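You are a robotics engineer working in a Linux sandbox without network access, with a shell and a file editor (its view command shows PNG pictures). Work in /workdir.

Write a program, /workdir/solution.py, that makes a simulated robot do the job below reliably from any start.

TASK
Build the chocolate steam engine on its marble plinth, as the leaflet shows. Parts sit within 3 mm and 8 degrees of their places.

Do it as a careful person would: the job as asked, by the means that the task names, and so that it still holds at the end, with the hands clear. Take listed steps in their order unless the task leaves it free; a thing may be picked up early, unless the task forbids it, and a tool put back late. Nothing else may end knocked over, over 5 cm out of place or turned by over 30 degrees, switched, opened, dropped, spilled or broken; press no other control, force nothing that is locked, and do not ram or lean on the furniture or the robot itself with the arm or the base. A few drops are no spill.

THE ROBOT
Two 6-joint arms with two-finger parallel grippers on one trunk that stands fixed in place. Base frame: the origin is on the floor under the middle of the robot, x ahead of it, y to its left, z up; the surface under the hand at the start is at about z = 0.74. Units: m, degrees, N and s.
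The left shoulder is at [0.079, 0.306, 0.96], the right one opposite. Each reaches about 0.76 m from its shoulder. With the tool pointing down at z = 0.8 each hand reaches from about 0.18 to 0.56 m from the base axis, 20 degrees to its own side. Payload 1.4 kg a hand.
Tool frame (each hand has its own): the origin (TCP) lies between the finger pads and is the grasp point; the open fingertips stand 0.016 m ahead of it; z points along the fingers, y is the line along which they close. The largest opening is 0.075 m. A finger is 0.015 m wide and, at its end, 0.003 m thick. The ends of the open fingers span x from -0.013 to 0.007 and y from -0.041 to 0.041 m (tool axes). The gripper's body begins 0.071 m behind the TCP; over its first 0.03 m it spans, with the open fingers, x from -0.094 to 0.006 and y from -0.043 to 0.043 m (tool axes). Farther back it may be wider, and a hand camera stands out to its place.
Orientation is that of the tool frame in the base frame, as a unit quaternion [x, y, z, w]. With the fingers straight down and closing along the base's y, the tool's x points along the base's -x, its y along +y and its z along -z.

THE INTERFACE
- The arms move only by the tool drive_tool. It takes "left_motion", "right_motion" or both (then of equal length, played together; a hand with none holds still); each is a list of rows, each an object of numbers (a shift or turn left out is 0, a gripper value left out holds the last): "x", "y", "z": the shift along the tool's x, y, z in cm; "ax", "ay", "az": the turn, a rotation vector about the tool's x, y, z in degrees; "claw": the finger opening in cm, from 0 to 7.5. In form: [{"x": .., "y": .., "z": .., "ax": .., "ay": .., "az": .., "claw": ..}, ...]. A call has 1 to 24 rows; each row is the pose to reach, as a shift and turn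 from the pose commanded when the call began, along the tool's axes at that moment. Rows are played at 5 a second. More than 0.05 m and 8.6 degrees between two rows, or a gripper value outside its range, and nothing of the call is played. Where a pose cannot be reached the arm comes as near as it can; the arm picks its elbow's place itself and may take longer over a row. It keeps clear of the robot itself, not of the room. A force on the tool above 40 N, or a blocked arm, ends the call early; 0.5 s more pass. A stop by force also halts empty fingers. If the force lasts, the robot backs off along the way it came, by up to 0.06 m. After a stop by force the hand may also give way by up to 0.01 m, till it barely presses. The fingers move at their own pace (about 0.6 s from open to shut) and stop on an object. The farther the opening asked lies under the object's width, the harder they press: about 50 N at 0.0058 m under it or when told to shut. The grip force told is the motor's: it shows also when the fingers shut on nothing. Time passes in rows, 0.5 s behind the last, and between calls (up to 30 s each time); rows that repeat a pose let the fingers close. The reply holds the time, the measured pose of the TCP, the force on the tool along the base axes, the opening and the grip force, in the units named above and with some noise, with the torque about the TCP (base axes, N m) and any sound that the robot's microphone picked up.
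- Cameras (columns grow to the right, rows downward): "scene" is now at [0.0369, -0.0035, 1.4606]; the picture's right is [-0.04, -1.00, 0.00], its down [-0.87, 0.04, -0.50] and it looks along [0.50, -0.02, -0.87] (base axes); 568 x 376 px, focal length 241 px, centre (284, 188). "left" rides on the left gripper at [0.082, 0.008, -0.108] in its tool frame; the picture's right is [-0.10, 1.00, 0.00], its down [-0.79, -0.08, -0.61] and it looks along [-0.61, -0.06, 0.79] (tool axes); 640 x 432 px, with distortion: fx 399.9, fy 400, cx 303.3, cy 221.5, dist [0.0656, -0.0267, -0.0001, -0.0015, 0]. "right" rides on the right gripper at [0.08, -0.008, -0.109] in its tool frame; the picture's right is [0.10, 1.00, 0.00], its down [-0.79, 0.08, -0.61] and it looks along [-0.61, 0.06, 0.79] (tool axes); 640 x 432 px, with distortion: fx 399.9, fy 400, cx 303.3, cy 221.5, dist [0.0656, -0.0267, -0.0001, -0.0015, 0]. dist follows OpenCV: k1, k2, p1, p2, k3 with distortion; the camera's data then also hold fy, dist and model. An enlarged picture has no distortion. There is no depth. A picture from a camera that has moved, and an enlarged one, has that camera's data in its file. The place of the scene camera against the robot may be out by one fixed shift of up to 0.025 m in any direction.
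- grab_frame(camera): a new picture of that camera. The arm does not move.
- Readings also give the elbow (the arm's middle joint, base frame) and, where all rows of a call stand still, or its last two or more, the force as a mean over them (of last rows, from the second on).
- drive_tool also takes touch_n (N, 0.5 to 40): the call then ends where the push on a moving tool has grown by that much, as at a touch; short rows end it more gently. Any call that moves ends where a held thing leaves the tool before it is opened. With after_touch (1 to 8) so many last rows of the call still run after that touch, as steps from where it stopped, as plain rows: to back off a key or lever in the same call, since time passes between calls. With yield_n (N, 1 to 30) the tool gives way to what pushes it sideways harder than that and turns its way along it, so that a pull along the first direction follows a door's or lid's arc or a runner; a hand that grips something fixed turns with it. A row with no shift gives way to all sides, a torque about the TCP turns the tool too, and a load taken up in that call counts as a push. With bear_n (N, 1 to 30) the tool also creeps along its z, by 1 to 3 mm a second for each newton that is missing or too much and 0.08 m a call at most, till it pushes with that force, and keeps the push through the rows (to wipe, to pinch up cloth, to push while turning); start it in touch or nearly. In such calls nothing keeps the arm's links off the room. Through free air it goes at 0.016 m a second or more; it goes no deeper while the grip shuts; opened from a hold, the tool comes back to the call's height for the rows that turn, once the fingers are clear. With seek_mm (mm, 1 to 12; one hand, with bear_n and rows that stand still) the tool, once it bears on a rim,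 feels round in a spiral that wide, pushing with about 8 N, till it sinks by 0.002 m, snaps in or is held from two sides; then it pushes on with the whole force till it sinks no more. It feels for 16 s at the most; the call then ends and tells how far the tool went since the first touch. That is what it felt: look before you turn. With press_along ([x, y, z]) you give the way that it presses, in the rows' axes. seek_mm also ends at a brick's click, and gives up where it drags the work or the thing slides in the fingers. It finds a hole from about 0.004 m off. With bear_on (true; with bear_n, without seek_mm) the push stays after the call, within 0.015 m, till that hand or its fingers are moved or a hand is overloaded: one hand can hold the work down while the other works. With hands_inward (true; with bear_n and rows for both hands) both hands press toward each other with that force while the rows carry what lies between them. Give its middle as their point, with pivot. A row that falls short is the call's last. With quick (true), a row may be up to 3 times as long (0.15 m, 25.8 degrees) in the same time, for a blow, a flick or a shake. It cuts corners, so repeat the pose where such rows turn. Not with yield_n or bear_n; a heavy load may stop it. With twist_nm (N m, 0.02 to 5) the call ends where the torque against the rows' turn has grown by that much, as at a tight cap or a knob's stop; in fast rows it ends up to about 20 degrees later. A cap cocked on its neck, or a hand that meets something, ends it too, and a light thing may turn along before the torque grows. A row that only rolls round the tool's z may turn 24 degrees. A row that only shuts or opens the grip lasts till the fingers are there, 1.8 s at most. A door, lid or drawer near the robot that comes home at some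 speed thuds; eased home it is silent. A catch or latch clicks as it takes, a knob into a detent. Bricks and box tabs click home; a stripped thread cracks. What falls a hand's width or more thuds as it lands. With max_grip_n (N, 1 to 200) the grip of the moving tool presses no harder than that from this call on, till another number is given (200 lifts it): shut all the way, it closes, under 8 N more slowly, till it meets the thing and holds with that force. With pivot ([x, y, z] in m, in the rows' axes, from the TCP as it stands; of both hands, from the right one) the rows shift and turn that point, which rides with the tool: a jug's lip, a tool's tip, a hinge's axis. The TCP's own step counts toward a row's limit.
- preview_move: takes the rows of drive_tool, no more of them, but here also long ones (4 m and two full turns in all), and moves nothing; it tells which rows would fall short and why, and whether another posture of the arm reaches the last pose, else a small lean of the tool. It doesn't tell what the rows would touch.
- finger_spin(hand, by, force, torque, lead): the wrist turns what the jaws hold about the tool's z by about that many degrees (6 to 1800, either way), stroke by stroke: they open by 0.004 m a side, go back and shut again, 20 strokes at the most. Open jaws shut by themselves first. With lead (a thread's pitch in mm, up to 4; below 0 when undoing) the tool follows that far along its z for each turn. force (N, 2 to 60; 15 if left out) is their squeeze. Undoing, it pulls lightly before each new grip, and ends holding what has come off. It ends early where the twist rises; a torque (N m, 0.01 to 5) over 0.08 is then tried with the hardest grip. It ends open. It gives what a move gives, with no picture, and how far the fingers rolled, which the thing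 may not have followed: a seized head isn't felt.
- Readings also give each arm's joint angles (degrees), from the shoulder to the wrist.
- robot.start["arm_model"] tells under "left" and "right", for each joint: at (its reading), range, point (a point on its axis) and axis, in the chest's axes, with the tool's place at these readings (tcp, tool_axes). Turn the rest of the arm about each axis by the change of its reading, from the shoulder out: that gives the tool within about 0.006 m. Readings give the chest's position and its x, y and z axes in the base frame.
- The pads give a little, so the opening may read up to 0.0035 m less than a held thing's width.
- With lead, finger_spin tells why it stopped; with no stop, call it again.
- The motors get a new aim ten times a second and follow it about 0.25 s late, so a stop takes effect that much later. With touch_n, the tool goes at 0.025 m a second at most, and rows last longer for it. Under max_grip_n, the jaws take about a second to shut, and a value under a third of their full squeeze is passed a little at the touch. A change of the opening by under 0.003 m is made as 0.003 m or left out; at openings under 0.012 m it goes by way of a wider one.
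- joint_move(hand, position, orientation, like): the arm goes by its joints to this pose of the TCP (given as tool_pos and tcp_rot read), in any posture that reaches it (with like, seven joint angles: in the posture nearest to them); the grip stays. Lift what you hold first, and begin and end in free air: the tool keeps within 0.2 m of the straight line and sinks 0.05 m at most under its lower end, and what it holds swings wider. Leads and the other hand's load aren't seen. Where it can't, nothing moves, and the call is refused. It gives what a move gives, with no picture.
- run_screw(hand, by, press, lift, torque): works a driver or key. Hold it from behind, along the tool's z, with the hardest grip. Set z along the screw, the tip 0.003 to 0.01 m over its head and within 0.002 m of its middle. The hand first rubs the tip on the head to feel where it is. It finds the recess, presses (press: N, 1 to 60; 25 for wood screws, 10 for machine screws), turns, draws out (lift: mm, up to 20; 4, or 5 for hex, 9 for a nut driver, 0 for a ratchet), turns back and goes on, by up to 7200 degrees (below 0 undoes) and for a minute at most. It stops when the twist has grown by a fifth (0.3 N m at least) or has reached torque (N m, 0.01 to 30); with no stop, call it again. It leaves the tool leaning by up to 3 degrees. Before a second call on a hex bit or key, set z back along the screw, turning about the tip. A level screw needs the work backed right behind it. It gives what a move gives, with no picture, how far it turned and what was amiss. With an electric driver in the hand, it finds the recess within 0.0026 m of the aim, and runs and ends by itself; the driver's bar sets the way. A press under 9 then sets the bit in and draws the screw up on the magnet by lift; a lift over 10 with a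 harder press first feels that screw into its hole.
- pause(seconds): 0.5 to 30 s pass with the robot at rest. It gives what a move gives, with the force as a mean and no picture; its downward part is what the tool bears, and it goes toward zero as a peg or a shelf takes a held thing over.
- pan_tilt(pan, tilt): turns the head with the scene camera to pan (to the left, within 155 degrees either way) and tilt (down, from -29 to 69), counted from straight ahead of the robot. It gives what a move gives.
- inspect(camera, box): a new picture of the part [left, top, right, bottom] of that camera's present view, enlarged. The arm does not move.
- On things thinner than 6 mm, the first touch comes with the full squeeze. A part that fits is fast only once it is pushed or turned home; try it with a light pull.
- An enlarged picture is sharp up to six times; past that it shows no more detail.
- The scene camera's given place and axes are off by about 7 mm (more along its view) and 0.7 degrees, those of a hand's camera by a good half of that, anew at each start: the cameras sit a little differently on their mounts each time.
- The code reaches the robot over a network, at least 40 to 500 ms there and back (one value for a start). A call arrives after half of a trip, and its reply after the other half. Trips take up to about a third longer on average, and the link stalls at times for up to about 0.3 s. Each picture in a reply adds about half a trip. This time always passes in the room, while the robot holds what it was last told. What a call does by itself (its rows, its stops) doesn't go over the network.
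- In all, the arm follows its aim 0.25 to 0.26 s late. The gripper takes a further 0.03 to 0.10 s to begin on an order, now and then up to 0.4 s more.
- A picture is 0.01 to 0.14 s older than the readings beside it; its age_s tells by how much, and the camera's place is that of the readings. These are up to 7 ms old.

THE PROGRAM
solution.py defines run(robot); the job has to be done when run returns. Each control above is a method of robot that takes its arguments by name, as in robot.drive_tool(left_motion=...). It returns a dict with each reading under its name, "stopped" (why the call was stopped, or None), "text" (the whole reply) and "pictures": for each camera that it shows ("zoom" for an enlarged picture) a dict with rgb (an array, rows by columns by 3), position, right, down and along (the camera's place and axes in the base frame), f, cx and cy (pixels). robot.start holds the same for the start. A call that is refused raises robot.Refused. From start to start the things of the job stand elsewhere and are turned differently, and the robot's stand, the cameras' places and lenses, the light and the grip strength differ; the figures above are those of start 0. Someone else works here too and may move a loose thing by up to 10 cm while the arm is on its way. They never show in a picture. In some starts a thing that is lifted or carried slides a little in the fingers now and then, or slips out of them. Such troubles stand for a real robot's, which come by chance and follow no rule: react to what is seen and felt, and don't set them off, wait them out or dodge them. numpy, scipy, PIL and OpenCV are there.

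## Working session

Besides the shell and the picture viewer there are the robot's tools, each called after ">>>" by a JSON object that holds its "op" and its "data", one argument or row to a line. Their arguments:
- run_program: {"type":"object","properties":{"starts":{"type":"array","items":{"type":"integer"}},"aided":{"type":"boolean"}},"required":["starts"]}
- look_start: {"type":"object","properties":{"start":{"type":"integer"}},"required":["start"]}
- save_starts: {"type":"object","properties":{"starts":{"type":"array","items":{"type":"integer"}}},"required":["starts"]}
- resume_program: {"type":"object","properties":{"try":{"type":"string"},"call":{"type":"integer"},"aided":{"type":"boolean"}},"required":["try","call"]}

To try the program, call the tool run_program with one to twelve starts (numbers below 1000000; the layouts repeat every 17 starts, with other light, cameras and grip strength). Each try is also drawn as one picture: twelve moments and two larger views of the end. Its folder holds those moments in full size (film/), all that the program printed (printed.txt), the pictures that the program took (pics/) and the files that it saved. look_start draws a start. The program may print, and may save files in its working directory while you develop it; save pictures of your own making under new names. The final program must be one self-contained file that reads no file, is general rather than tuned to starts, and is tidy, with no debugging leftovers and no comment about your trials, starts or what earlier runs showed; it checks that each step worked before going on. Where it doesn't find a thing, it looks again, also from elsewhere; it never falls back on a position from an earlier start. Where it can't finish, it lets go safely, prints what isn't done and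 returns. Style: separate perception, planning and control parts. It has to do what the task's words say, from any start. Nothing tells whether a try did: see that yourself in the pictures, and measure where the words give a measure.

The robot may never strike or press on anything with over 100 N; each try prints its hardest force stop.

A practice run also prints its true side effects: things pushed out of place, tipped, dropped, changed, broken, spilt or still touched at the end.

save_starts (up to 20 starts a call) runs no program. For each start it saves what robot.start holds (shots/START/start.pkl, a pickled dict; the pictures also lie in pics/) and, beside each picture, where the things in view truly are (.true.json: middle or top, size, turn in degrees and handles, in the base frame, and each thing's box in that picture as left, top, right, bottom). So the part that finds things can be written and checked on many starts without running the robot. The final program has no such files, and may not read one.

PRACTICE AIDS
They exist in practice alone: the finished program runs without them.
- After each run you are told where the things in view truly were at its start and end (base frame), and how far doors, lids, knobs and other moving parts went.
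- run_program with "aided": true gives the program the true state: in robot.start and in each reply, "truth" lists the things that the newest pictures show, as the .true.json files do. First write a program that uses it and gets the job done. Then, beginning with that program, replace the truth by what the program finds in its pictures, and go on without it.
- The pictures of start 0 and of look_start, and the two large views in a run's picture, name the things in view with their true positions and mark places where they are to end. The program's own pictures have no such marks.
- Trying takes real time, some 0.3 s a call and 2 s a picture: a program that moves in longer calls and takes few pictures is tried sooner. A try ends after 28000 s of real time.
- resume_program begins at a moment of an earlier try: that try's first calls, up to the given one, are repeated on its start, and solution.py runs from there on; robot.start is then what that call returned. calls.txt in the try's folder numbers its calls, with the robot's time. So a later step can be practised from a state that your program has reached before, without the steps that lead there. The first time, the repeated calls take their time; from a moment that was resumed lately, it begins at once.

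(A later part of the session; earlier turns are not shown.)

```bash
cd /workdir; wc -l src/*; cat src/80_task.py
```

```text
    89 src/10_geometry.py
    77 src/20_kinematics.py
   170 src/30_solids.py
   298 src/40_catalogue.py
   189 src/50_pictures.py
   190 src/52_fitting.py
   222 src/54_finding.py
   397 src/56_scene.py
   398 src/60_grasping.py
   106 src/62_paths.py
    72 src/64_sliding.py
   322 src/70_control.py
   639 src/80_task.py
  3169 total


# ======================================================================================
# The job: watching
# ======================================================================================

class Watcher:
    """Keeps the scene, and the arms' models, true to what the cameras see."""

    def __init__(self, scene, head, arms):
        self.scene, self.head, self.arms = scene, head, arms
        self.doubts = {}

    def look(self, arm, focus, doubtful=None):
        """Locate the arm, and what it holds, from a picture; gives the view and, if it holds good, the fit."""
        view = arm.view(focus)
        self.scene.ground()
        fit = locate_camera(view, self.scene.things, doubtful)
        good = fit and fit.overall_support(fit.edges)[0] > 0.5
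        if good:
            arm.model.learn(view.camera, fit.spread(view.camera))
        if fit:
            fit.undo([t for t in fit.edges if fit.support(t)[0] < 0.5 or t.kind is PLINTH] if good else fit.slots)
        self.scene.reseat()
        if arm.held:
            locate_held(view, arm.held, arm.model.mount, self.scene.things)
        if good:
            self._watch_seats(view, fit)
        return view, fit if good else None

    def _watch_seats(self, view, fit):
        """Count for each seated part how many pictures in a row have failed to show it where they should."""
        for thing in [t for t in fit.edges if t.seat and not self.scene.is_covered(t)]:
            share, count = fit.support(thing)
            if count > 2 * FEW_EDGES:
                amiss = share < 0.5 and seems_absent(view, thing, self.scene.without(thing), share)
                self.doubts[thing] = self.doubts.get(thing, 0) + 1 if amiss else 0

    def suspect(self, pictures=2):
        """A seated part that so many of the latest pictures have cast doubt on, if there is one."""
        return next((t for t in self.scene.things if t.seat and self.doubts.get(t, 0) >= pictures), None)

    def look_at_engine(self, arm, focus):
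        """Look, and make sure that the engine stands where it did; gives the view and the number of its edges."""
        view, fit = self.look(arm, focus)
        fit = fit or Fit(view, self.scene.things, self.scene.engine(), [], reaches=[1.2 * MM])
        share, count = fit.overall_support(self.scene.engine())
        if share < 0.35 and count > 2 * FEW_EDGES:
            raise SceneChanged("the engine is not where it was")
        return view, count

    def look_past(self, arm, focus):
        """Look at the engine; if the part in the hand hides it, also with that part held to either side."""
        if self.look_at_engine(arm, focus)[1] < 4 * FEW_EDGES:
            start, tools = arm.q, moved(arm.tool, np.outer(BOTH, 45 * MM * self.scene.first(PLINTH).pose[:3, 1]))
            goals, room = arm.model.joints(tools)
            clear = clearance(tools, arm.balls(arm.gap), self.scene.obstacles, 12 * MM) > 10 * MM
            for goal in goals[(room > 0) & clear]:
                arm.travel(goal)
                self.look_at_engine(arm, focus)
            arm.travel(start)

    def visit(self, arm, target, distance, count, margin, blockers=()):
        """Bring the hand camera to that many places in turn from which it sees the target."""
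        for goal in viewpoints(arm.model, self.scene.obstacles, target, distance, count, margin, blockers):
            arm.travel(goal, margin=margin - 12 * MM)
            yield

    def look_round(self, arm, thing):
        """Views of a part whose pose is in doubt: from where the hand is, and then from other sides."""
        yield self.look(arm, thing.centre, thing)[0]
        for _ in self.visit(arm, thing.centre, 0.23, 3, 45 * MM, self.scene.without(thing)):
            yield self.look(arm, thing.centre, thing)[0]

    @staticmethod
    def _rival_poses(view, earlier, thing, others):
        """The ways in which a part may lie, as things with their merits, by this view and the earlier ones."""
        near, aloft = [view.project(thing.centre)], is_aloft(thing)
        finder = functools.partial(Finder, view, thing.kind, others, aloft=aloft)
        level = thing.corners[:, 2].min() if aloft else None
        merits = finder(level=level).candidates(near, rival=thing, most=10) or finder().candidates()
        if earlier and all(borne_out(view, guess, others) < 0.5 for guess in merits):
            merits |= finder(propped=True, level=level).candidates(near, most=10)
        for guess in merits:
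            if sum(way_up_is_right(each, guess, others) for each in earlier + [view]) < 0:
                guess.pose = guess.pose @ OVERTURNED
            merits[guess] *= np.prod([borne_out(old, guess, others) for old in earlier])
        return merits

    def identify(self, arm, thing):
        """Look at a loose part with an open mind, till it is plain how it lies; it may also have been moved."""
        others, earlier, seen = self.scene.without(thing), [], False
        for view in self.look_round(arm, thing):
            merits = self._rival_poses(view, earlier, thing, others)
            earlier.append(view)
            if merits:
                best, seen = max(merits, key=merits.get), True
                thing.pose = thing.kind.nearest_twin(best.pose, thing.pose)
                thing.spread = resting_spread(thing, 2 * MM, 3 * DEG, tilt=2 * DEG)
                plain = all(alike(guess, best) or merit < 0.8 * merits[best] for guess, merit in merits.items())
                way_up_seen = any(way_up_is_right(each, best, others) for each in earlier)
                if plain and way_up_seen and borne_out(view, best, others) > 0.55 and not is_aloft(thing):
                    return
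            elif not seen and len(earlier) > 1:
                break
        if not seen:
            self.scene.things.remove(thing)
            raise SceneChanged(f"the {thing.kind.name} is not where it was")
        if is_aloft(thing):
            homes = [thing.at(self.scene.seat_pose(seat)) for seat in self.scene.seats_near(thing)]
            homes = [home for home in homes if sum(way_up_is_right(view, home, others) for view in earlier) >= 0]
            best = max([thing] + homes, key=lambda guess: np.prod([borne_out(view, guess, others) for view in earlier]))
            thing.pose = thing.kind.nearest_twin(best.pose, thing.pose)
            triangulate(earlier, thing, others)

    def examine(self, arm, thing):
        """Go and look at a loose part from nearby."""
        next(self.visit(arm, thing.centre, 0.23, 1, 45 * MM, self.scene.without(thing)), None)
        self.identify(arm, thing)

    def sits(self, arm, thing, seat, sureness=0.0):
        """Whether the pictures, and how sure it was before, speak for a part sitting there.

        If not, it is loose again, or missing.
        """
        seen, self.doubts[thing] = False, 0
        for view in self.look_round(arm, thing):
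            verdict, T = judge_seating(view, self.scene, thing, seat)
            sureness += verdict
            if T is not None:
                thing.pose, seen = T, True
            if abs(sureness) >= 1:
                break
        if sureness >= 0:
            thing.seat, thing.spread = seat, SEATED_SPREAD
            self.scene.reseat()
        else:
            thing.seat, thing.spread = None, level_spread(thing.pose, 2 * MM, 2 * MM, 3 * DEG, 3 * DEG)
            if not seen:
                self.scene.things.remove(thing)
        return sureness >= 0

    def check_seat(self, arm, thing, seat, sureness=0.0):
        if not self.sits(arm, thing, seat, sureness):
            raise SceneChanged(f"the {thing.kind.name} doesn't sit in its place")

    def inspect_engine(self, arm):
        """Look the engine over from three sides for missing parts, and closely at any that doesn't show seated."""
        target, parts = self.scene.first(PLINTH).centre + 50 * MM * Z, self.scene.engine()[1:]
        sureness = {thing: 0.0 for thing in parts if not self.scene.is_covered(thing)}
        for _ in self.visit(arm, target, 0.28, 3, 50 * MM):
            if self.scene.missing(PARTS):
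                self.scene.search_engine(self.look(arm, target)[0])
            view, _ = self.look_at_engine(arm, target)
            for thing in sureness:
                sureness[thing] += judge_seating(view, self.scene, thing, thing.seat)[0]
        for seat in self.scene.open_seats():
            if seat.kind in self.scene.missing(PARTS):
                self.look_into(arm, seat, -0.5)
        for thing in [t for t in sureness if sureness[t] < 1 and not self.scene.is_covered(t)]:
            self.check_seat(arm, thing, thing.seat, 0.5 if sureness[thing] > -0.5 else 0.0)

    def look_into(self, arm, seat, sureness):
        """Look whether a missing part is in or on that seat after all; tells whether it is."""
        thing = Thing(self.scene.seat_pose(seat), seat.kind.shape, SEATED_SPREAD, seat.kind)
        self.scene.things.append(thing)
        self.sits(arm, thing, seat, sureness)
        return thing in self.scene.things

    def follow(self, arm, thing):
        """Refine where a part is that should not have moved; tells whether it is still there."""
        view, fit = self.look(arm, thing.centre)
        share, count = fit.support(thing) if fit and thing in fit.edges else (0, FEW_EDGES)
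        if share < 0.5 and count >= FEW_EDGES:
            believed = thing.pose
            share, count = locate_body(view, thing, self.scene.things, [believed], 6 * MM)
            if share < 0.45 or count < FEW_EDGES:
                thing.pose = believed
        return share >= 0.45 or count < FEW_EDGES

    def survey(self):
        """Bring the scene up to date with the scene camera; the arms have to be parked.

        Parts that turn up in line with the engine are left for the hand cameras to find.
        """
        view = self.head.view()
        if self.scene.first(PLINTH):
            distance = self.scene.relocate_engine(view)
            for arm in self.arms:
                arm.model.shake(min(distance / 2, 4 * MM))
            self.scene.forget_unseen(view)
        else:
            self.scene.things = []
            self.scene.search(view, FIXTURES, doubt=15 * MM)
            if not self.scene.first(PLINTH):
                self.head.look_elsewhere()
                raise Trouble("the plinth is nowhere to be seen")
            self.scene.level(view)
            self.scene.fence(view)
        known = list(self.scene.things)
        self.scene.search(view, FIXTURES + self.not_in_hand())
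        for thing in without_each(self.scene.loose(), known):
            if self.scene.in_line_with_engine(thing, view.eye):
                self.scene.things.remove(thing)

    def not_in_hand(self):
        return without_each(PARTS, [arm.held.kind for arm in self.arms if arm.held])

    def measure_hand(self, arm):
        """Find how the camera sits on the hand; tells whether it could."""
        if arm.gap < WIDEST - 2 * MM:
            arm.open(WIDEST)
        mount = measure_mount(arm.view(bare=True), arm.gap)
        if mount is not None:
            arm.model.mount, arm.model.mount_measured = mount, True
        return arm.model.mount_measured

    def calibrate(self, arm):
        """Learn the arm's errors by looking at the plinth from several sides."""
        target = self.scene.first(PLINTH).centre
        for _ in self.visit(arm, target, 0.28, 3, 70 * MM):
            if not arm.model.mount_measured:
                self.measure_hand(arm)
            self.look_at_engine(arm, target)

    def sweep(self, arm, kind):
        """Search that arm's half of the table for a part with the hand camera."""
        for x, y in itertools.product((0.35, 0.65), ARM_BASE[arm.side][1] + np.array([-0.2, 0, 0.2])):
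            target = np.array([x, y, TABLE_Z])
            for _ in self.visit(arm, target, 0.3, 1, 70 * MM):
                view = self.look(arm, target)[0]
                for propped in (False, True):
                    self.scene.search(view, [k for k in self.not_in_hand() if k is kind], propped=propped)
            if self.scene.loose(kind):
                return


# ======================================================================================
# The job: building
# ======================================================================================

PRESS_N, MOST_ASIDE = 2.5, 2.3 * MM
SETBACKS = Trouble, ValueError, LookupError  # the latter two come from fits and plans that have nothing to go on
MOST_TROUBLES, MOST_DETOURS = 24, 8
NUDGES = np.array([(0, 0), (0, 0), (1.8, 0), (-1.8, 0), (0, 1.5), (0, -1.5)]) * MM


class Builder:
    """Builds the engine, part by part, checking each step and starting over on a part where one fails."""

    def __init__(self, robot):
        rig, self.scene = Rig(robot), Scene()
        self.arms = {side: Arm(rig, self.scene, side) for side in SIDES}
        self.watcher = Watcher(self.scene, Head(rig), list(self.arms.values()))
        self.active, self.origin = None, None
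        self.models = [arm.model for arm in self.arms.values()]
        self.uncalibrated, self.sited, self.inspected = list(self.arms.values()), False, True
        self.failures, self.detours, self.straightened, self.passed_over = [], 0, [], []

    def use(self, side):
        """Park whichever arm is not that one."""
        for arm in self.arms.values():
            if arm.side != side and np.abs(arm.q - parked(arm.side)).max() > 10 * DEG:
                arm.travel(parked(arm.side))
        self.active = self.arms.get(side)
        return self.active

    def planner(self, thing):
        seats = [seat for seat in self.scene.open_seats() if seat.kind is thing.kind]
        return TransferPlanner(self.scene, self.models, thing, seats, self.failures, self.active and self.active.side,
                               self.detours)

    @contextlib.contextmanager
    def attempt(self, arm, tool):
        """If what is done with the tool at that pose fails, later plans are to shun it."""
        try:
            yield
        except Trouble:
            self.failures.append((arm.side, tool))
            raise

    def count_detour(self, kind):
        self.detours += 1
        if self.detours > MOST_DETOURS:
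            raise Trouble(f"the {kind.name} doesn't get any nearer to its place")

    # ---- sliding things

    def reach_for(self, thing, transfer):
        """Bring the open fingers round the plinth or a part that sits on it; gives the arm."""
        arm = self.use(transfer.side)
        arm.travel(arm.model.joints(drawn_back(transfer.taking(thing), HOVER))[0], transfer.grasp.opening)
< truncated lines 308-367 >
            arm.line(moved(tool, thing.centre - planned + height * Z), 6 * MM, free=height > 0, touch_n=GUARD_N)
        arm.bear(-PRESS_N)
        arm.line(moved(arm.tool, pull), 4 * MM, free=False)
        arm.rest()
        thing.pose = moved(thing.pose, pull)
        arm.line(moved(arm.tool, LIFT * Z))
        arm.open(WIDEST)
        self.watcher.examine(arm, thing)
        self.count_detour(thing.kind)

    # ---- taking a part

    def wanted(self):
        """The loose parts to take next, in order: any that lie on the engine, then those of the present step."""
        kinds, loose = [seat.kind for seat in self.scene.open_seats()], self.scene.loose()
        here = self.active.tool[:3, 3] if self.active else np.zeros(3)
        due = sorted((t for t in loose if t.kind in kinds and not is_aloft(t)),
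                     key=lambda t: (kinds.index(t.kind), np.linalg.norm(t.centre - here)))
        return list(filter(is_aloft, loose)) + due

    def search(self):
        """Look for the missing parts of the present step with the hand cameras: on the table, then in their seats."""
        seats = self.scene.open_seats()
        for kind, side in itertools.product(dict.fromkeys(seat.kind for seat in seats), SIDES):
            self.watcher.sweep(self.use(side), kind)
            if self.wanted():
                return
        for seat in seats:
            if self.watcher.look_into(self.use(nearer_side(self.scene.seat_pose(seat)[:3, 3])), seat, -0.15):
                return
        raise Trouble(f"the {seats[0].kind.name} is nowhere to be seen")

    def choose(self):
        """A wanted part, and the first carry of its way to its seat, or None if it has none."""
        parts = self.wanted()
        for thing in parts:
            if transfer := self.planner(thing).plan():
                return thing, transfer
        return parts[self.detours % len(parts)], None

    def hover_over(self, thing, transfer):
        """Bring a hand over the part, planning anew till what it sees bears the plan out; gives that plan."""
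        for attempt in range(5):
            arm, tool = self.use(transfer.side), transfer.taking(thing)
            arm.travel(arm.model.joints(drawn_back(tool, HOVER))[0], transfer.grasp.opening)
            if attempt == 0 or not self.watcher.follow(arm, thing):
                self.watcher.identify(arm, thing)
            distance, angle = pose_gap(arm.tool, drawn_back(transfer.taking(thing), HOVER))
            if pose_gap(tool, transfer.taking(thing))[1] > 20 * DEG or not self.planner(thing).allows(transfer):
                transfer = self.planner(thing).plan()
                if transfer is None:
                    break
            elif distance < 12 * MM and angle < 10 * DEG:
                return transfer
        raise Trouble(f"there is no way to take the {thing.kind.name} to its place")

    def close_on(self, arm, thing, transfer):
        """Shut the fingers on the part, the more exactly placed the less they overlap it."""
        force, width, leeway = thing.kind.grip_n, transfer.grasp.width, (1.5 if transfer.grasp.risk < 0.5 else 1) * MM
        arm.settle(transfer.taking(thing), leeway, leeway, turn=3 * DEG, tries=4)
        holds = arm.pinch(force, width) if thing.kind.soft else arm.close(force)
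        if not (holds and -4.5 * MM < arm.gap - width < 2.5 * MM):
            arm.open(transfer.grasp.opening)
            raise Trouble(f"the fingers have not closed squarely on the {thing.kind.name}")

    def take(self, thing, transfer):
        """Pick a loose part up."""
        transfer = self.hover_over(thing, transfer)
        arm = self.active
        with self.attempt(arm, transfer.taking(thing)):
            for distance, leeway in ((0.6 * HOVER, 2 * MM), (0, 1 * MM)):
                goal = drawn_back(transfer.taking(thing), distance)
                arm.line(goal, touch_n=GUARD_N)
                arm.settle(goal, leeway, leeway)
                if not self.watcher.follow(arm, thing):
                    raise SceneChanged(f"the {thing.kind.name} has moved")
            self.close_on(arm, thing, transfer)
        self.scene.things.remove(thing)
        self.origin, grip = thing.pose, transfer.grip(thing, arm.tool)
        arm.hold(Held(grip, thing.shape, kind=thing.kind, anchor=grip, width=max(transfer.grasp.width, arm.gap + MM)))
        arm.line(moved(arm.tool, LIFT * Z))
        self.watcher.look(arm, apply(arm.tool, arm.held.centre))

    def fetch(self):
        """Pick the next part up or, if a close look shows that it lies too far out for that, drag it nearer."""
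        thing, transfer = self.choose()
        if transfer is None or is_precarious(thing, transfer):
            arm = self.use(nearer_side(thing.centre))
            self.watcher.examine(arm, thing)
            transfer, near = self.planner(thing).plan(), self.scene.seats_near(thing)
            if transfer is None and near and self.watcher.sits(arm, thing, near[0]):
                return
            if not is_aloft(thing) and (transfer is None or (is_precarious(thing, transfer) and self.detours < 3)):
                if stroke := dragging_stroke(arm.model, thing, self.scene.without(thing)):
                    return self.drag(arm, thing, *stroke)
            if transfer is None:
                raise Trouble(f"the {thing.kind.name} is out of reach")
        self.take(thing, transfer)

    # ---- leaving a part

    def bring_over(self, arm, goal):
        tool = goal @ inv(arm.held.pose)
        arm.travel(clear_above(arm.model, tool, arm.balls(arm.gap), self.scene.things))

    def aim(self, arm, goal, height):
        """Hold the part that far over its goal (a function, as it is refined), as nearly as the camera can tell."""
        for _ in range(4):
            tool = moved(goal(), height * Z) @ inv(arm.held.pose)
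            if pose_gap(arm.tool, tool)[0] > 4 * MM:
                arm.line(tool, 6 * MM, touch_n=GUARD_N)
                if arm.miss(tool)[0][2] < -9 * MM:
                    raise Trouble(f"something is in the way of the {arm.held.kind.name}")
            arm.settle(tool, 0.7 * MM, 1.5 * MM, arm.held.pose[:3, 3])
            self.watcher.look_at_engine(arm, goal()[:3, 3])
            offset, angle = arm.held.kind.misfit(arm.tool @ arm.held.pose, goal())
            if np.linalg.norm(offset[:2]) < 1.1 * MM and angle < 1.5 * DEG:
                return

    def come_down(self, arm, goal, height):
        """If the part's way down to that far over its goal is narrow, go it slowly and where it is widest."""
        tool = goal() @ inv(arm.held.pose)
        aside, narrow = way_down(tool, arm.balls(arm.gap), self.scene.without(self.scene.first(PLINTH)), height)
        if narrow > height + 7 * MM:
            self.aim(arm, lambda: moved(goal(), aside), min(narrow, (arm.tool - tool)[2, 3]))
            if not arm.creep(moved(goal(), aside + height * Z) @ inv(arm.held.pose), arm.held.pose[:3, 3]):
                raise Trouble(f"something is in the way of the {arm.held.kind.name}")

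    def sink(self, arm, goal, height):
        """Let the part down to that far over its goal, pressing gently if it sticks; tells whether it got there."""
        tool, foot = moved(goal, height * Z) @ inv(arm.held.pose), arm.held.pose[:3, 3]
        arm.line(tool, 3 * MM, free=False, touch_n=GUARD_N)
        if arm.miss(tool, foot)[0][2] < -2 * MM:
            arm.press(PRESS_N)
        return arm.miss(tool, foot)[0][2] > -2.3 * MM

    def lower(self, arm, goal, entry):
        """Let the part down past its guides, which begin that far over its goal; tells whether they have caught it."""
        if entry < 7 * MM or self.sink(arm, goal(), entry - 4.5 * MM):
            self.sink(arm, goal(), -0.3 * MM)
        self.watcher.look_at_engine(arm, goal()[:3, 3])
        offset, angle = arm.held.kind.misfit(arm.tool @ arm.held.pose, goal())
        across, up = 2.5 * MM if entry < 5 * MM else 4 * MM, np.clip(entry - 3 * MM, 2.5 * MM, 5 * MM)
        return np.linalg.norm(offset[:2]) < across and offset[2] < up and angle < 10 * DEG

    def release(self, arm, T):
        """Let go of the part, which is to come to rest at that pose, and draw the hand back; gives the part."""
        thing = Thing(T, arm.held.shape, level_spread(T, 1.5 * MM, 1.5 * MM, 3 * DEG, 3 * DEG), arm.held.kind)
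        opening = parting_gap(arm.tool, arm.held.width, self.scene.things)
        self.scene.things.append(thing)
        arm.open(opening)
        arm.line(drawn_back(arm.tool, HOVER))
        return thing

    def set_aside(self, arm, goal):
        """Put the part in the hand down on the table, from just over it if the fingers reach lower than it does."""
        self.bring_over(arm, goal)
        room = clearance(goal @ inv(arm.held.pose), hand_balls(arm.gap + SPARE_TO_LEAVE), self.scene.boards, 1.5 * MM)
        for height, stride in ((20 * MM, 6 * MM), (7 * MM, 6 * MM), (-room, 3 * MM)):
            self.watcher.look(arm, goal[:3, 3])
            arm.line(moved(goal, height * Z) @ inv(arm.held.pose), stride, free=height > MOST_DROP, touch_n=GUARD_N)
        self.watcher.identify(arm, self.release(arm, goal))

    def fit(self, arm, seat, goal_now):
        """Put the part in the hand into its seat, at that pose or sliding down from it."""
        relative, nudge = inv(self.scene.seat_pose(seat)) @ goal_now, np.zeros(3)
        entry = max(seat.entry * MM - relative[2, 3], 0)

        def goal():
            return moved(self.scene.best_place(seat) @ relative, nudge)

        self.bring_over(arm, goal())
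        self.watcher.look_past(arm, goal()[:3, 3])
        if doubtful := self.watcher.suspect(pictures=1):
            self.watcher.check_seat(arm, doubtful, doubtful.seat)
            self.bring_over(arm, goal())
            self.watcher.look_past(arm, goal()[:3, 3])
        self.come_down(arm, goal, entry + 4 * MM)
        sight = unit((goal()[:3, 3] - (arm.tool @ arm.model.mount)[:3, 3]) * (1, 1, 0))
        for along, across in NUDGES:
            nudge = along * sight + across * np.cross(Z, sight)
            self.aim(arm, goal, entry + 4 * MM)
            if self.lower(arm, goal, entry):
                return self.watcher.check_seat(arm, self.release(arm, moved(goal(), -relative[2, 3] * Z - nudge)), seat)
            height = (arm.tool @ arm.held.pose)[2, 3] - goal()[2, 3]
            arm.line(moved(arm.tool, max(entry + 4 * MM - height, 3 * MM) * Z), 5 * MM)
        self.failures.append((arm.side, goal() @ inv(arm.held.pose)))
        raise Trouble(f"the {seat.kind.name} doesn't go into its place")

    def carry(self, arm):
        """Take the part in the hand to its seat or, for another grasp, to a free place on the table."""
        grasp = Grasp(inv(arm.held.pose), arm.held.width)
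        transfer = arm.gap > grasp.width - 6 * MM and self.planner(arm.held).plan((arm.side, grasp))
        if not transfer:
            self.failures += 2 * [(arm.side, self.origin @ grasp.tool)]
            self.set_aside(arm, self.origin)
            raise Trouble("the grasp was of no use")
        if transfer.seat:
            with self.attempt(arm, transfer.goal @ grasp.tool):
                self.fit(arm, transfer.seat, transfer.goal)
            self.detours, self.passed_over = 0, []
        else:
            kind = arm.held.kind
            self.set_aside(arm, transfer.goal)
            self.count_detour(kind)

    # ---- the whole job

    def near_engine(self):
        """Whether the working hand is close enough to the parts on the engine to have upset one."""
        seated = [t for t in self.scene.things if t.seat]
        return bool(self.active) and any(np.linalg.norm(t.centre - self.active.tool[:3, 3]) < 0.1 for t in seated)

    def advance(self):
        """Do the next thing that the job needs."""
        holding = self.active and self.active.held
        if self.uncalibrated:
            self.watcher.calibrate(self.use(self.uncalibrated[0].side))
            self.uncalibrated.pop(0)
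        elif not self.sited:
            self.sited = True
            if transfer := better_site(self.scene, self.models):
                self.slide_plinth(transfer)
        elif not holding and (thing := self.watcher.suspect()):
            self.watcher.check_seat(self.use(nearer_side(thing.centre)), thing, thing.seat)
        elif not self.inspected and not holding:
            self.watcher.inspect_engine(self.use(nearer_side(self.scene.first(PLINTH).centre)))
            self.inspected = True
        elif not holding and (thing := self.crooked_part()):
            self.straighten(thing)
            self.inspected = bool(self.scene.open_seats())
        elif holding:
            self.carry(self.active)
            self.inspected = self.inspected and bool(self.scene.open_seats())
        elif self.wanted():
            self.fetch()
        elif self.scene.open_seats():
            self.search()

    def recover(self, trouble):
        """Get the hand clear after some trouble, and look the table over."""
        arm = self.active
        if arm and arm.presses and not arm.held:
            arm.open(arm.gap + SPARE_TO_TAKE)
        if arm and arm.tool[2, 3] < TABLE_Z + 0.2:
            arm.bias_doubt = 0.7
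            arm.line(moved(arm.tool, 25 * MM * Z) if arm.held else drawn_back(arm.tool, 35 * MM))
        for each in self.arms.values():
            each.regain_command()
        if isinstance(trouble, SceneChanged) or not (arm and arm.held):
            self.use(None)
            self.watcher.survey()
            self.active = arm
            self.inspected = self.inspected and not self.scene.missing(self.watcher.not_in_hand())

    def leave_off(self):
        """Set down what is still in a hand, and get both arms clear."""
        for _ in range(3):
            try:
                if self.active and self.active.held:
                    self.set_aside(self.active, self.origin)
                return self.use(None)
            except SETBACKS as trouble:
                print(f"Trouble: {trouble}.")

    def build(self):
        for arm in self.arms.values():
            with contextlib.suppress(*SETBACKS):
                self.watcher.measure_hand(arm)
        pending, troubles = SceneChanged(), 0
        while (self.scene.open_seats() or not self.inspected or self.crooked_part()) and troubles < MOST_TROUBLES:
            try:
                if pending:
                    self.recover(pending)
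                    pending = None
                self.advance()
            except SETBACKS as trouble:
                print(f"Trouble: {trouble}.")
                pending, troubles = trouble, troubles + 1
                self.inspected = self.inspected and not self.near_engine()
        self.leave_off()
        lacking = [seat.kind.name for seat in SEATS if not self.scene.occupant(seat)]
        print(f"Not in place: {', '.join(lacking)}." if lacking else "The engine is built.")


def run(robot):
    Builder(robot).build()
```

```bash
cd /workdir; cat src/64_sliding.py; cat L.sh brief.sh S.sh
```

```text
# ======================================================================================
# Planning: sliding things to where the arms can work on them
# ======================================================================================

STROKE, FINGERTIP = 45 * MM, np.array([2, 0, 15]) * MM
SITE_SHIFT, SITE_TURN, OVERSHOOT = 33 * MM, 21 * DEG, 1.3
EASY_SEATING, HOPELESS_SEATING = 4.0, 25.0


def stays_clear(thing, goals, others):
    """For each goal, whether the thing can slide there without meeting the others."""
    ways = np.array([blend(thing.pose, goal, np.linspace(0, 1, 7)) for goal in goals])
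    room = clearance(moved(ways, 4 * MM * Z), part_balls(thing.shape), others, 3 * MM, False)
    return room.min(1) > room[:, 0] - 0.5 * MM


def is_precarious(thing, transfer):
    """Whether a low part lies so far out that taking it in this way might well push it out of reach."""
    return transfer.taking_cost > 7 and stakes(thing.pose) > 3 and thing.corners[:, 2].max() < TABLE_Z + 42 * MM


def dragging_stroke(model, thing, others):
    """The tool pose at which the shut fingertips bear on a far part, and the shift that draws it in; or None."""
    outward = unit((thing.centre - ARM_BASE[model.side]) * (1, 1, 0))
    pulls = -STROKE * rot(np.array([0, 20, -20, 40, -40, 60, -60])[:, None] * DEG * Z) @ outward
    pull = pulls[stays_clear(thing, moved(thing.pose, pulls), others).argmax()]
    beyond, tilt, roll = np.reshape(np.meshgrid(np.linspace(-0.8, 0.4, 13), np.arange(30, 81, 5) * DEG,
                                                np.arange(-90, 91, 30) * DEG), (3, -1, 1))
    spots = thing.centre + beyond * ((thing.corners - thing.centre) @ outward).max() * outward
    tools = pose(hand_turns(np.arctan2(outward[1], outward[0]), tilt, roll), spots) @ shift(-FINGERTIP)
    lifts, balls = np.arange(thing.shape.radius, -10 * MM, -1 * MM)[:, None] * Z, hand_balls(0)
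    touches = clearance(moved(tools, lifts[:, None]), balls[balls[:, 2] > 0], [thing], 1 * MM, False) < 0
    tools = moved(tools, lifts[touches.argmax(0)])
    sweep = moved(tools, np.array([0 * Z, 15 * MM * Z, pull / 2, pull])[:, None])
    room = model.joints(sweep, 1)[1].min(0)
    clear = clearance(sweep, balls, others, 10 * MM).min(0)
    tips_only = touches.any(0) & (clearance(tools, balls, [thing], 1 * MM, False) > -1.5 * MM)
    fine = tips_only & (room > 1 * DEG) & (clear > 1 * MM)
    worth = 3 * beyond[:, 0] - tilt[:, 0] + clear / (10 * MM) + np.minimum(room / (8 * DEG), 1)
    return (tools[np.where(fine, worth, -np.inf).argmax()], pull) if fine.any() else None


def awkwardness(scene, models, T, seats):
    """For each of these seats, how much harder than is easy it would be to fill with the plinth at that pose."""
    site, costs = Scene(), []
    site.things = [t.at(T) if t.kind is PLINTH else t for t in scene.things if t.kind in FIXTURES]
    for seat in SEATS:
        part = Thing(site.seat_pose(seat), seat.kind.shape, None, seat.kind, seat)
        if seat in seats:
            costs.append(TransferPlanner(site, models, part, [seat]).seating_cost(HOPELESS_SEATING))
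        site.things.append(part)
    return np.maximum(np.array(costs) - EASY_SEATING, 0)


def better_site(scene, models):
    """A slide of the bare plinth, by a little, that makes the engine much easier to build; None if there is none."""
    plinth = scene.first(PLINTH)
    present = awkwardness(scene, models, plinth.pose, SEATS)
    if present.sum() < 8:
        return None
    shifts = np.vstack([0 * X, SITE_SHIFT * turns_about(Z, 8)[2:7, :3, 0]])
    turns = pose(rot(np.array([0, -SITE_TURN, SITE_TURN])[:, None] * Z))
    poses = moved(plinth.pose @ turns, shifts[:, None]).reshape(-1, 4, 4)[1:]
    farther = [blend(plinth.pose, T, 1.1) for T in poses]
    poses = poses[stays_clear(plinth, farther, scene.without(plinth) + scene.bounds)]
    worst = [SEATS[k] for k in np.argsort(-present)[:4]]
    poses = sorted(poses, key=lambda T: awkwardness(scene, models, T, worst).sum())[:4]
    fees = [awkwardness(scene, models, T, SEATS).sum() for T in poses]
    transfer = TransferPlanner(scene, models, plinth, []).plan_slide(poses, fees) if poses else None
    return transfer if transfer and transfer.cost < present.sum() - 3 else None
L () 
{ 
    awk -F'[][]' -v a=$2 -v b=$3 '$2+0>=a && $2+0<=b' runs/$1/log.txt | cut -c1-140 | grep -E "${4:-look|LOWER|SEAT|PLAN|CLOSE}";
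    echo
}
#!/bin/bash
# brief.sh RUN [pattern]
for d in /workdir/runs/$1*; do echo "== $(basename $d)"; grep -E "${2:-TROUBLE|SEATED|LOWERED|PRESS|STOP|SOUND|CRASH|END|SURVEY}" $d/log.txt | cut -c1-${3:-150}; done
#!/bin/bash
# S.sh OUT RUN n n ... : contact sheet
o=$1; shift; cd /workdir; rm -f tmp/a.png tmp/$o.png
python3 -c "import sys; sys.argv=['x']+'$*'.split(); exec(open('show.py').read())" && [ $o != a ] && mv tmp/a.png tmp/$o.png
```

```bash
cd /workdir; sed -n 300,372p src/80_task.py
```

```text
    def slide_plinth(self, transfer):
        """Take the bare plinth by a pillar and slide it; everything is then measured anew."""
        plinth = self.scene.first(PLINTH)
        arm = self.reach_for(plinth, transfer)
        try:
            arm.close(PLINTH.grip_n)
            if abs(arm.gap - transfer.grasp.width) < 4 * MM:
                arm.haul(blend(plinth.pose, transfer.goal, OVERSHOOT) @ inv(plinth.pose) @ arm.tool)
        finally:
            plinth.pose = levelled(arm.tool @ inv(transfer.grasp.tool), TABLE_Z)
            arm.open(transfer.grasp.opening)
        arm.line(drawn_back(arm.tool, HOVER))
        self.use(None)
        self.scene.things.remove(plinth)
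        self.uncalibrated = list(self.arms.values())
        for model in self.models:
            model.shake(3 * MM)
        self.watcher.survey()

    def crooked_part(self):
        """A seated part that the play in the engine has left too far aside, if there is one."""
        seated = [t for t in map(self.scene.occupant, SEATS) if t and t not in self.passed_over]
        return next((t for t in seated if self.scene.aside(t) > MOST_ASIDE and self.straightened.count(t) < 2), None)

    def straighten(self, thing):
        """If more looks bear it out and there is room, take hold of such a part and shift it to its true place."""
        self.passed_over.append(thing)
        arm = self.use(nearer_side(thing.centre))
        for _ in self.watcher.visit(arm, thing.centre, 0.23, 2, 45 * MM, self.scene.without(thing)):
            self.watcher.look_at_engine(arm, thing.centre)
            if self.scene.aside(thing) < 0.9 * MOST_ASIDE:
                return
        if transfer := self.planner(thing).plan_shift(-self.scene.drift(thing)):
            self.straightened.append(self.passed_over.pop())
            arm = self.reach_for(thing, transfer)
            self.close_on(arm, thing, transfer)
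            try:
                grip = transfer.grip(thing, arm.tool)
                thing.pose = arm.tool @ grip
                arm.settle(moved(arm.tool, -self.scene.drift(thing)), 0.7 * MM, 3 * MM, grip[:3, 3], 3 * DEG, 2)
                thing.pose = arm.tool @ grip
            finally:
                arm.open(transfer.grasp.opening)
            arm.line(drawn_back(arm.tool, HOVER))
            self.watcher.check_seat(arm, thing, thing.seat)

    def drag(self, arm, thing, tool, pull):
        """Bear on a part with the shut fingertips, and draw it along."""
        planned = thing.centre
        arm.travel(arm.model.joints(moved(tool, LIFT * Z))[0], 0)
        for height in (10 * MM, 0):
            if not self.watcher.follow(arm, thing):
                raise SceneChanged(f"the {thing.kind.name} has moved")
            arm.line(moved(tool, thing.centre - planned + height * Z), 6 * MM, free=height > 0, touch_n=GUARD_N)
        arm.bear(-PRESS_N)
        arm.line(moved(arm.tool, pull), 4 * MM, free=False)
        arm.rest()
        thing.pose = moved(thing.pose, pull)
        arm.line(moved(arm.tool, LIFT * Z))
        arm.open(WIDEST)
        self.watcher.examine(arm, thing)
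        self.count_detour(thing.kind)

    # ---- taking a part

    def wanted(self):
        """The loose parts to take next, in order: any that lie on the engine, then those of the present step."""
        kinds, loose = [seat.kind for seat in self.scene.open_seats()], self.scene.loose()
        here = self.active.tool[:3, 3] if self.active else np.zeros(3)
        due = sorted((t for t in loose if t.kind in kinds and not is_aloft(t)),
                     key=lambda t: (kinds.index(t.kind), np.linalg.norm(t.centre - here)))
        return list(filter(is_aloft, loose)) + due
```

```bash
cd /workdir; awk -F'[][]' '$2+0>=920 && $2+0<=1135' runs/064_start128/log.txt | cut -c1-170 | grep -v "^\[[0-9]*\] *drive" | head -150
```

```text
[ 921] look163 d=0.4mm 0.1deg sup 0.78 truf:0.44/81 held 1.00/319 [-0. 0.1 -0.2 -0.3 0.5 -0.1]
[ 921] LOWERED True [0.6 0.2 0.7] 0.8
[ 923] OPEN 59.0 gap 58.6 moved [0.3 0.4 0.2]
[ 924] line miss [-0.3 -0.4 -0.2] 0.3 F=[0. -0. -1.]
[ 927] look164 d=0.7mm 0.0deg sup 0.82 truf:0.55/94 
[ 927] SEATED True roof [0.2 -0.8 0.3] 0.4
[ 927] INSPECT
[ 928] travel l q=[-10 4 101 65 -12 -53] miss [0.5 -0.1 -0.1] 0.2
[ 931] look165 d=1.8mm 0.3deg sup 0.95  
[ 931] verdict lamp 0.0 (0.0, 0) False False
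[ 931] verdict funnel 0.8594722313509998 (0.89, 153) [-0.7 -1.1 0.1] 1
[ 931] verdict truffle 0.0 (0.0, 0) False False
[ 931] verdict truffle 0.0 (0.0, 0) False False
[ 932] travel l q=[-44 -16 127 47 23 54] miss [-0.5 0.9 -1.8] 0.5
[ 935] look166 d=2.4mm 0.4deg sup 0.89  
[ 935] verdict lamp 0.8 (1.0, 40) [-0.4 -0.2 0.] 0
[ 935] verdict funnel 0.8939112068844562 (0.82, 139) [-0.5 -0.6 0.] 0
[ 935] verdict truffle 0.0 (0.93, 17) False False
[ 935] verdict truffle 0.0 (0.0, 0) False False
[ 936] travel l q=[19 -1 126 51 -44 6] miss [-0.6 -0.1 -0.6] 0.2
[ 939] look167 d=1.6mm 0.2deg sup 0.94  
[ 939] verdict lamp 0.0 (0.0, 0) False False
[ 939] verdict truffle 0.0 (0.91, 19) False False
[ 939] verdict truffle 0.0 (0.0, 0) False False
[ 942] look168 d=0.1mm 0.0deg sup 0.94  
[ 942] verdict lamp 0.0 (0.0, 0) False False
[ 943] travel l q=[-29 5 109 65 1 -46] miss [0.9 1.3 1.5] 0.1
[ 946] look169 d=1.4mm 0.1deg sup 0.87  
[ 946] SEATED True lamp [-0.6 -0.1 -0.] 0.1
[ 949] look170 d=0.1mm 0.1deg sup 0.89  
[ 949] verdict truffle 0.0 (0.0, 0) False False
[ 950] travel l q=[-26 22 88 60 13 46] miss [-0.3 -1.4 0.3] 0.2
[ 953] look171 d=0.7mm 0.1deg sup 0.83 boar:0.32/155 funn:0.51/45 
[ 953] verdict truffle 0.17759878324172682 (0.66, 55) [-0.6 0.2 -0.] 0
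[ 955] travel l q=[-12 33 68 77 1 -106] miss [-0.5 0.2 -1.5] 0.3
[ 958] look172 d=1.3mm 0.3deg sup 0.88 funn:0.48/70 truf:0.41/72 
[ 958] verdict truffle 0.1 (0.48, 82) False False
[ 960] travel l q=[-18 31 71 76 1 98] miss [0.4 0.2 -2.6] 0.2
[ 963] look173 d=2.2mm 0.3deg sup 0.79 boar:0.24/132 truf:0.32/70 
[ 963] verdict truffle 0.1 (0.54, 62) False False
[ 963] SEATED True truffle [-0.4 0.3 -0.1] 0.4
[ 966] look174 d=0.2mm 0.0deg sup 0.80 boar:0.23/133 truf:0.36/69 
[ 966] verdict truffle 0.1 (0.39, 79) False False
[ 968] travel l q=[-15 14 97 52 0 -105] miss [0.9 0.5 0.4] 0.3
[ 971] look175 d=1.4mm 0.1deg sup 0.87 funn:0.32/54 
[ 971] verdict truffle 0.1 (0.55, 50) False False
[ 973] travel l q=[-16 21 87 58 -7 43] miss [-0.4 0.4 0.3] 0.2
[ 976] look176 d=1.7mm 0.3deg sup 0.89  
[ 976] verdict truffle 0.8030150296347895 (0.79, 50) [2. -0.3 0.1] 0
[ 976] SEATED True truffle [2. -0.3 0.1] 0.3
[ 976] STRAIGHTEN truffle [-1.7 1.8 -0.] 2.5
[ 978] travel l q=[-12 33 69 77 1 -106] miss [-0.2 -0.4 0.3] 0.2
[ 981] look177 d=1.2mm 0.3deg sup 0.85 funn:0.52/72 truf:0.25/83 truf:0.40/76 
[ 983] travel l q=[-18 31 71 76 1 98] miss [0.1 -0.1 -1.3] 0.3
[ 986] look178 d=1.9mm 0.2deg sup 0.77 boar:0.25/131 truf:0.21/68 truf:0.34/66 
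[ 986] SLIDE truffle left cost 8.7 w20+10 (474,184,851) 10v yaw-129
[ 990] travel l q=[-6 46 62 76 -8 -62] miss [1.4 0.5 2.] 0.4
[ 993] look179 d=1.1mm 0.3deg sup 0.87  
[ 995] line miss [0.2 1.4 -6.2] 0.4 F=[-0. -1. 3.]
[1001] settle False n=6 to [0.2 1.2 -5.6] 0.5
[1004] look180 d=1.1mm 0.1deg sup 0.87  
[1006] line miss [1.4 0.2 9.2] 0.9 F=[-0. 1. 0.]
[1009] settle True n=3 to [-0.3 -0. 1.9] 0.2
[1012] look181 d=0.1mm 0.0deg sup 0.00 NO FIT 
[1012] TROUBLE the engine is not where it was
[1013] line miss [-0.5 -0.6 3.] 0.3 F=[-0. -1. -0.]
[1014] travel l q=[38 -30 90 80 0 0] miss [1.9 1.3 -0.7] 0.4
[1022] ENGINE moved 0.0
[1022] FORGOT []
[1022] SURVEY182 missing []
[1022] INSPECT
[1023] travel l q=[-34 3 102 65 13 45] miss [-0.7 -0.6 1.1] 0.1
[1026] look183 d=1.8mm 0.3deg sup 0.72 roof:0.05/218 
[1026] verdict funnel 0.5702224097184905 (0.71, 104) [0.6 -0.1 0.] 0
[1026] verdict truffle 0.1 (0.58, 34) False False
[1026] verdict truffle 0.0 (0.01, 17) False False
[1026] verdict roof -0.5 (0.36, 209) False False
[1027] travel l q=[-17 -4 109 59 -5 -74] miss [0.1 0.1 0.1] 0.3
[1030] look184 d=1.9mm 0.4deg sup 0.81 roof:0.12/211 
[1030] verdict lamp 0.82 (1.0, 41) [0.7 0.1 0.] 0
[1030] verdict truffle 0.0 (0.0, 0) False False
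[1030] verdict truffle 0.0 (0.0, 0) False False
[1030] verdict roof -0.5 (0.32, 168) False False
[1031] travel l q=[19 -1 125 51 -44 -24] miss [-0.3 -0.3 0.8] 0.4
[1034] look185 d=2.0mm 0.3deg sup 0.85 roof:0.09/153 
[1034] verdict lamp 0.0 (0.0, 0) False False
[1034] verdict truffle 0.0 (0.91, 15) False False
[1034] verdict truffle 0.0 (0.0, 0) False False
[1034] verdict roof -0.5 (0.33, 142) False False
[1037] look186 d=0.4mm 0.1deg sup 0.82 roof:0.10/151 
[1037] verdict truffle 0.0 (1.0, 16) False False
[1038] travel l q=[-26 22 87 60 13 46] miss [0.4 -1.1 -0.1] 0.2
[1041] look187 d=1.5mm 0.3deg sup 0.69 boar:0.19/71 truf:0.04/54 roof:0.16/215 
[1041] verdict truffle 0.1 (0.46, 61) False False
[1043] travel l q=[-12 33 68 77 1 -106] miss [-0.2 -0.5 -0.2] 0.3
[1046] look188 d=2.2mm 0.2deg sup 0.62 bunk:0.34/172 funn:0.52/76 truf:0.02/77 roof:0.16/289 
[1046] verdict truffle -0.5 (0.17, 63) False False
[1048] travel l q=[-18 31 71 77 1 98] miss [-0.9 0.1 -0.5] 0.5
[1051] look189 d=2.0mm 0.3deg sup 0.59 boar:0.25/175 truf:0.10/71 roof:0.08/187 
[1051] verdict truffle 0.1 (0.49, 62) False False
[1051] SEATED True truffle [-1.2 1.2 0.1] 0.1
[1054] look190 d=0.3mm 0.1deg sup 0.61 boar:0.25/175 truf:0.41/69 roof:0.08/180 
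[1054] verdict truffle 0.1 (0.3, 64) False False
[1056] travel l q=[-15 14 97 52 0 -105] miss [-0.1 0.6 -1.3] 0.3
[1059] look191 d=1.8mm 0.2deg sup 0.68 bunk:0.27/90 funn:0.26/54 truf:0.07/45 roof:0.23/260 
[1059] verdict truffle -0.5 (0.1, 54) False False
[1060] travel l q=[-13 25 80 63 -11 31] miss [-0.3 -0.7 1.4] 0.3
[1063] look192 d=0.3mm 0.2deg sup 0.62 truf:0.13/59 roof:0.10/297 
[1063] verdict truffle -0.5 (0.17, 47) False False
[1064] travel l q=[-25 15 96 53 6 80] miss [0.1 0.7 0.3] 0.5
[1067] look193 d=2.2mm 0.3deg sup 0.72 bunk:0.54/120 truf:0.13/71 roof:0.42/248 
[1067] verdict truffle -0.5 (0.26, 86) False False
[1067] SEATED False truffle [0.1 0. -0.2] 0.5
[1067] TROUBLE the truffle doesn't sit in its place
[1068] travel l q=[38 -30 90 80 0 0] miss [1.8 0.7 -1.2] 0.5
[1076] ENGINE moved 0.0
[1076] FORGOT []
[1076] SURVEY194 missing ['truffle']
[1079] look195 d=1.2mm 0.2deg sup 0.95  
[1079] verdict roof 0.0 (0.0, 0) False False
[1080] travel l q=[-30 9 96 62 10 62] miss [1.3 -0. 0.3] 0.2
[1083] look196 d=1.6mm 0.1deg sup 0.85 truf:0.15/44 
[1083] verdict roof -0.5 (0.34, 191) False False
[1085] travel l q=[-10 11 93 63 -9 -70] miss [-0.6 -1.6 1.1] 0.4
[1088] look197 d=2.1mm 0.3deg sup 0.90 bunk:0.18/41 
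[1088] verdict roof -0.5 (0.47, 232) False False
[1088] SEATED False roof [0.1 0.3 0.3] 0.8
[1088] TROUBLE the roof doesn't sit in its place
[1089] travel l q=[38 -30 90 80 0 0] miss [0.2 0.5 -2.3] 0.7
[1097] ENGINE moved 0.0
[1097] FORGOT []
[1097] SURVEY198 missing ['roof', 'truffle']
[1097] INSPECT
[1098] travel l q=[-31 -1 107 61 10 63] miss [-0.7 0.4 3.7] 0.5
[1101] look199 d=1.8mm 0.2deg sup 0.84 truf:0.10/45 
[1104] look200 d=0.2mm 0.1deg sup 0.85 truf:0.09/45 
[1104] verdict lamp 0.84 (1.0, 42) [0.7 -0.5 0.] 0
[1104] verdict funnel 0.7382677898337233 (0.9, 43) [0.6 -0.4 0.] 0
[1104] verdict truffle 0.1 (0.48, 56) False False
[1105] travel l q=[19 0 125 51 -44 -24] miss [-0.3 -0. 0.1] 0.5
[1108] look201 d=1.5mm 0.3deg sup 0.93  
[1111] look202 d=0.1mm 0.0deg sup 0.93  
[1111] verdict lamp 0.0 (0.0, 0) False False
[1111] verdict truffle 0.0 (0.94, 19) False False
[1112] travel l q=[-48 -5 117 55 29 -42] miss [0.9 -0.3 -1.9] 0.6
[1115] look203 d=0.9mm 0.1deg sup 0.85 roof:0.00/57 
[1115] verdict lamp 0.84 (0.94, 42) [0.6 -0.2 0.] 0
[1115] verdict steam dome 0.0 (0.96, 9) False False
[1115] verdict sand dome 0.86 (1.0, 43) [-0.8 -0.3 -0.] 0
[1115] verdict truffle 0.0 (0.14, 8) False False
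```

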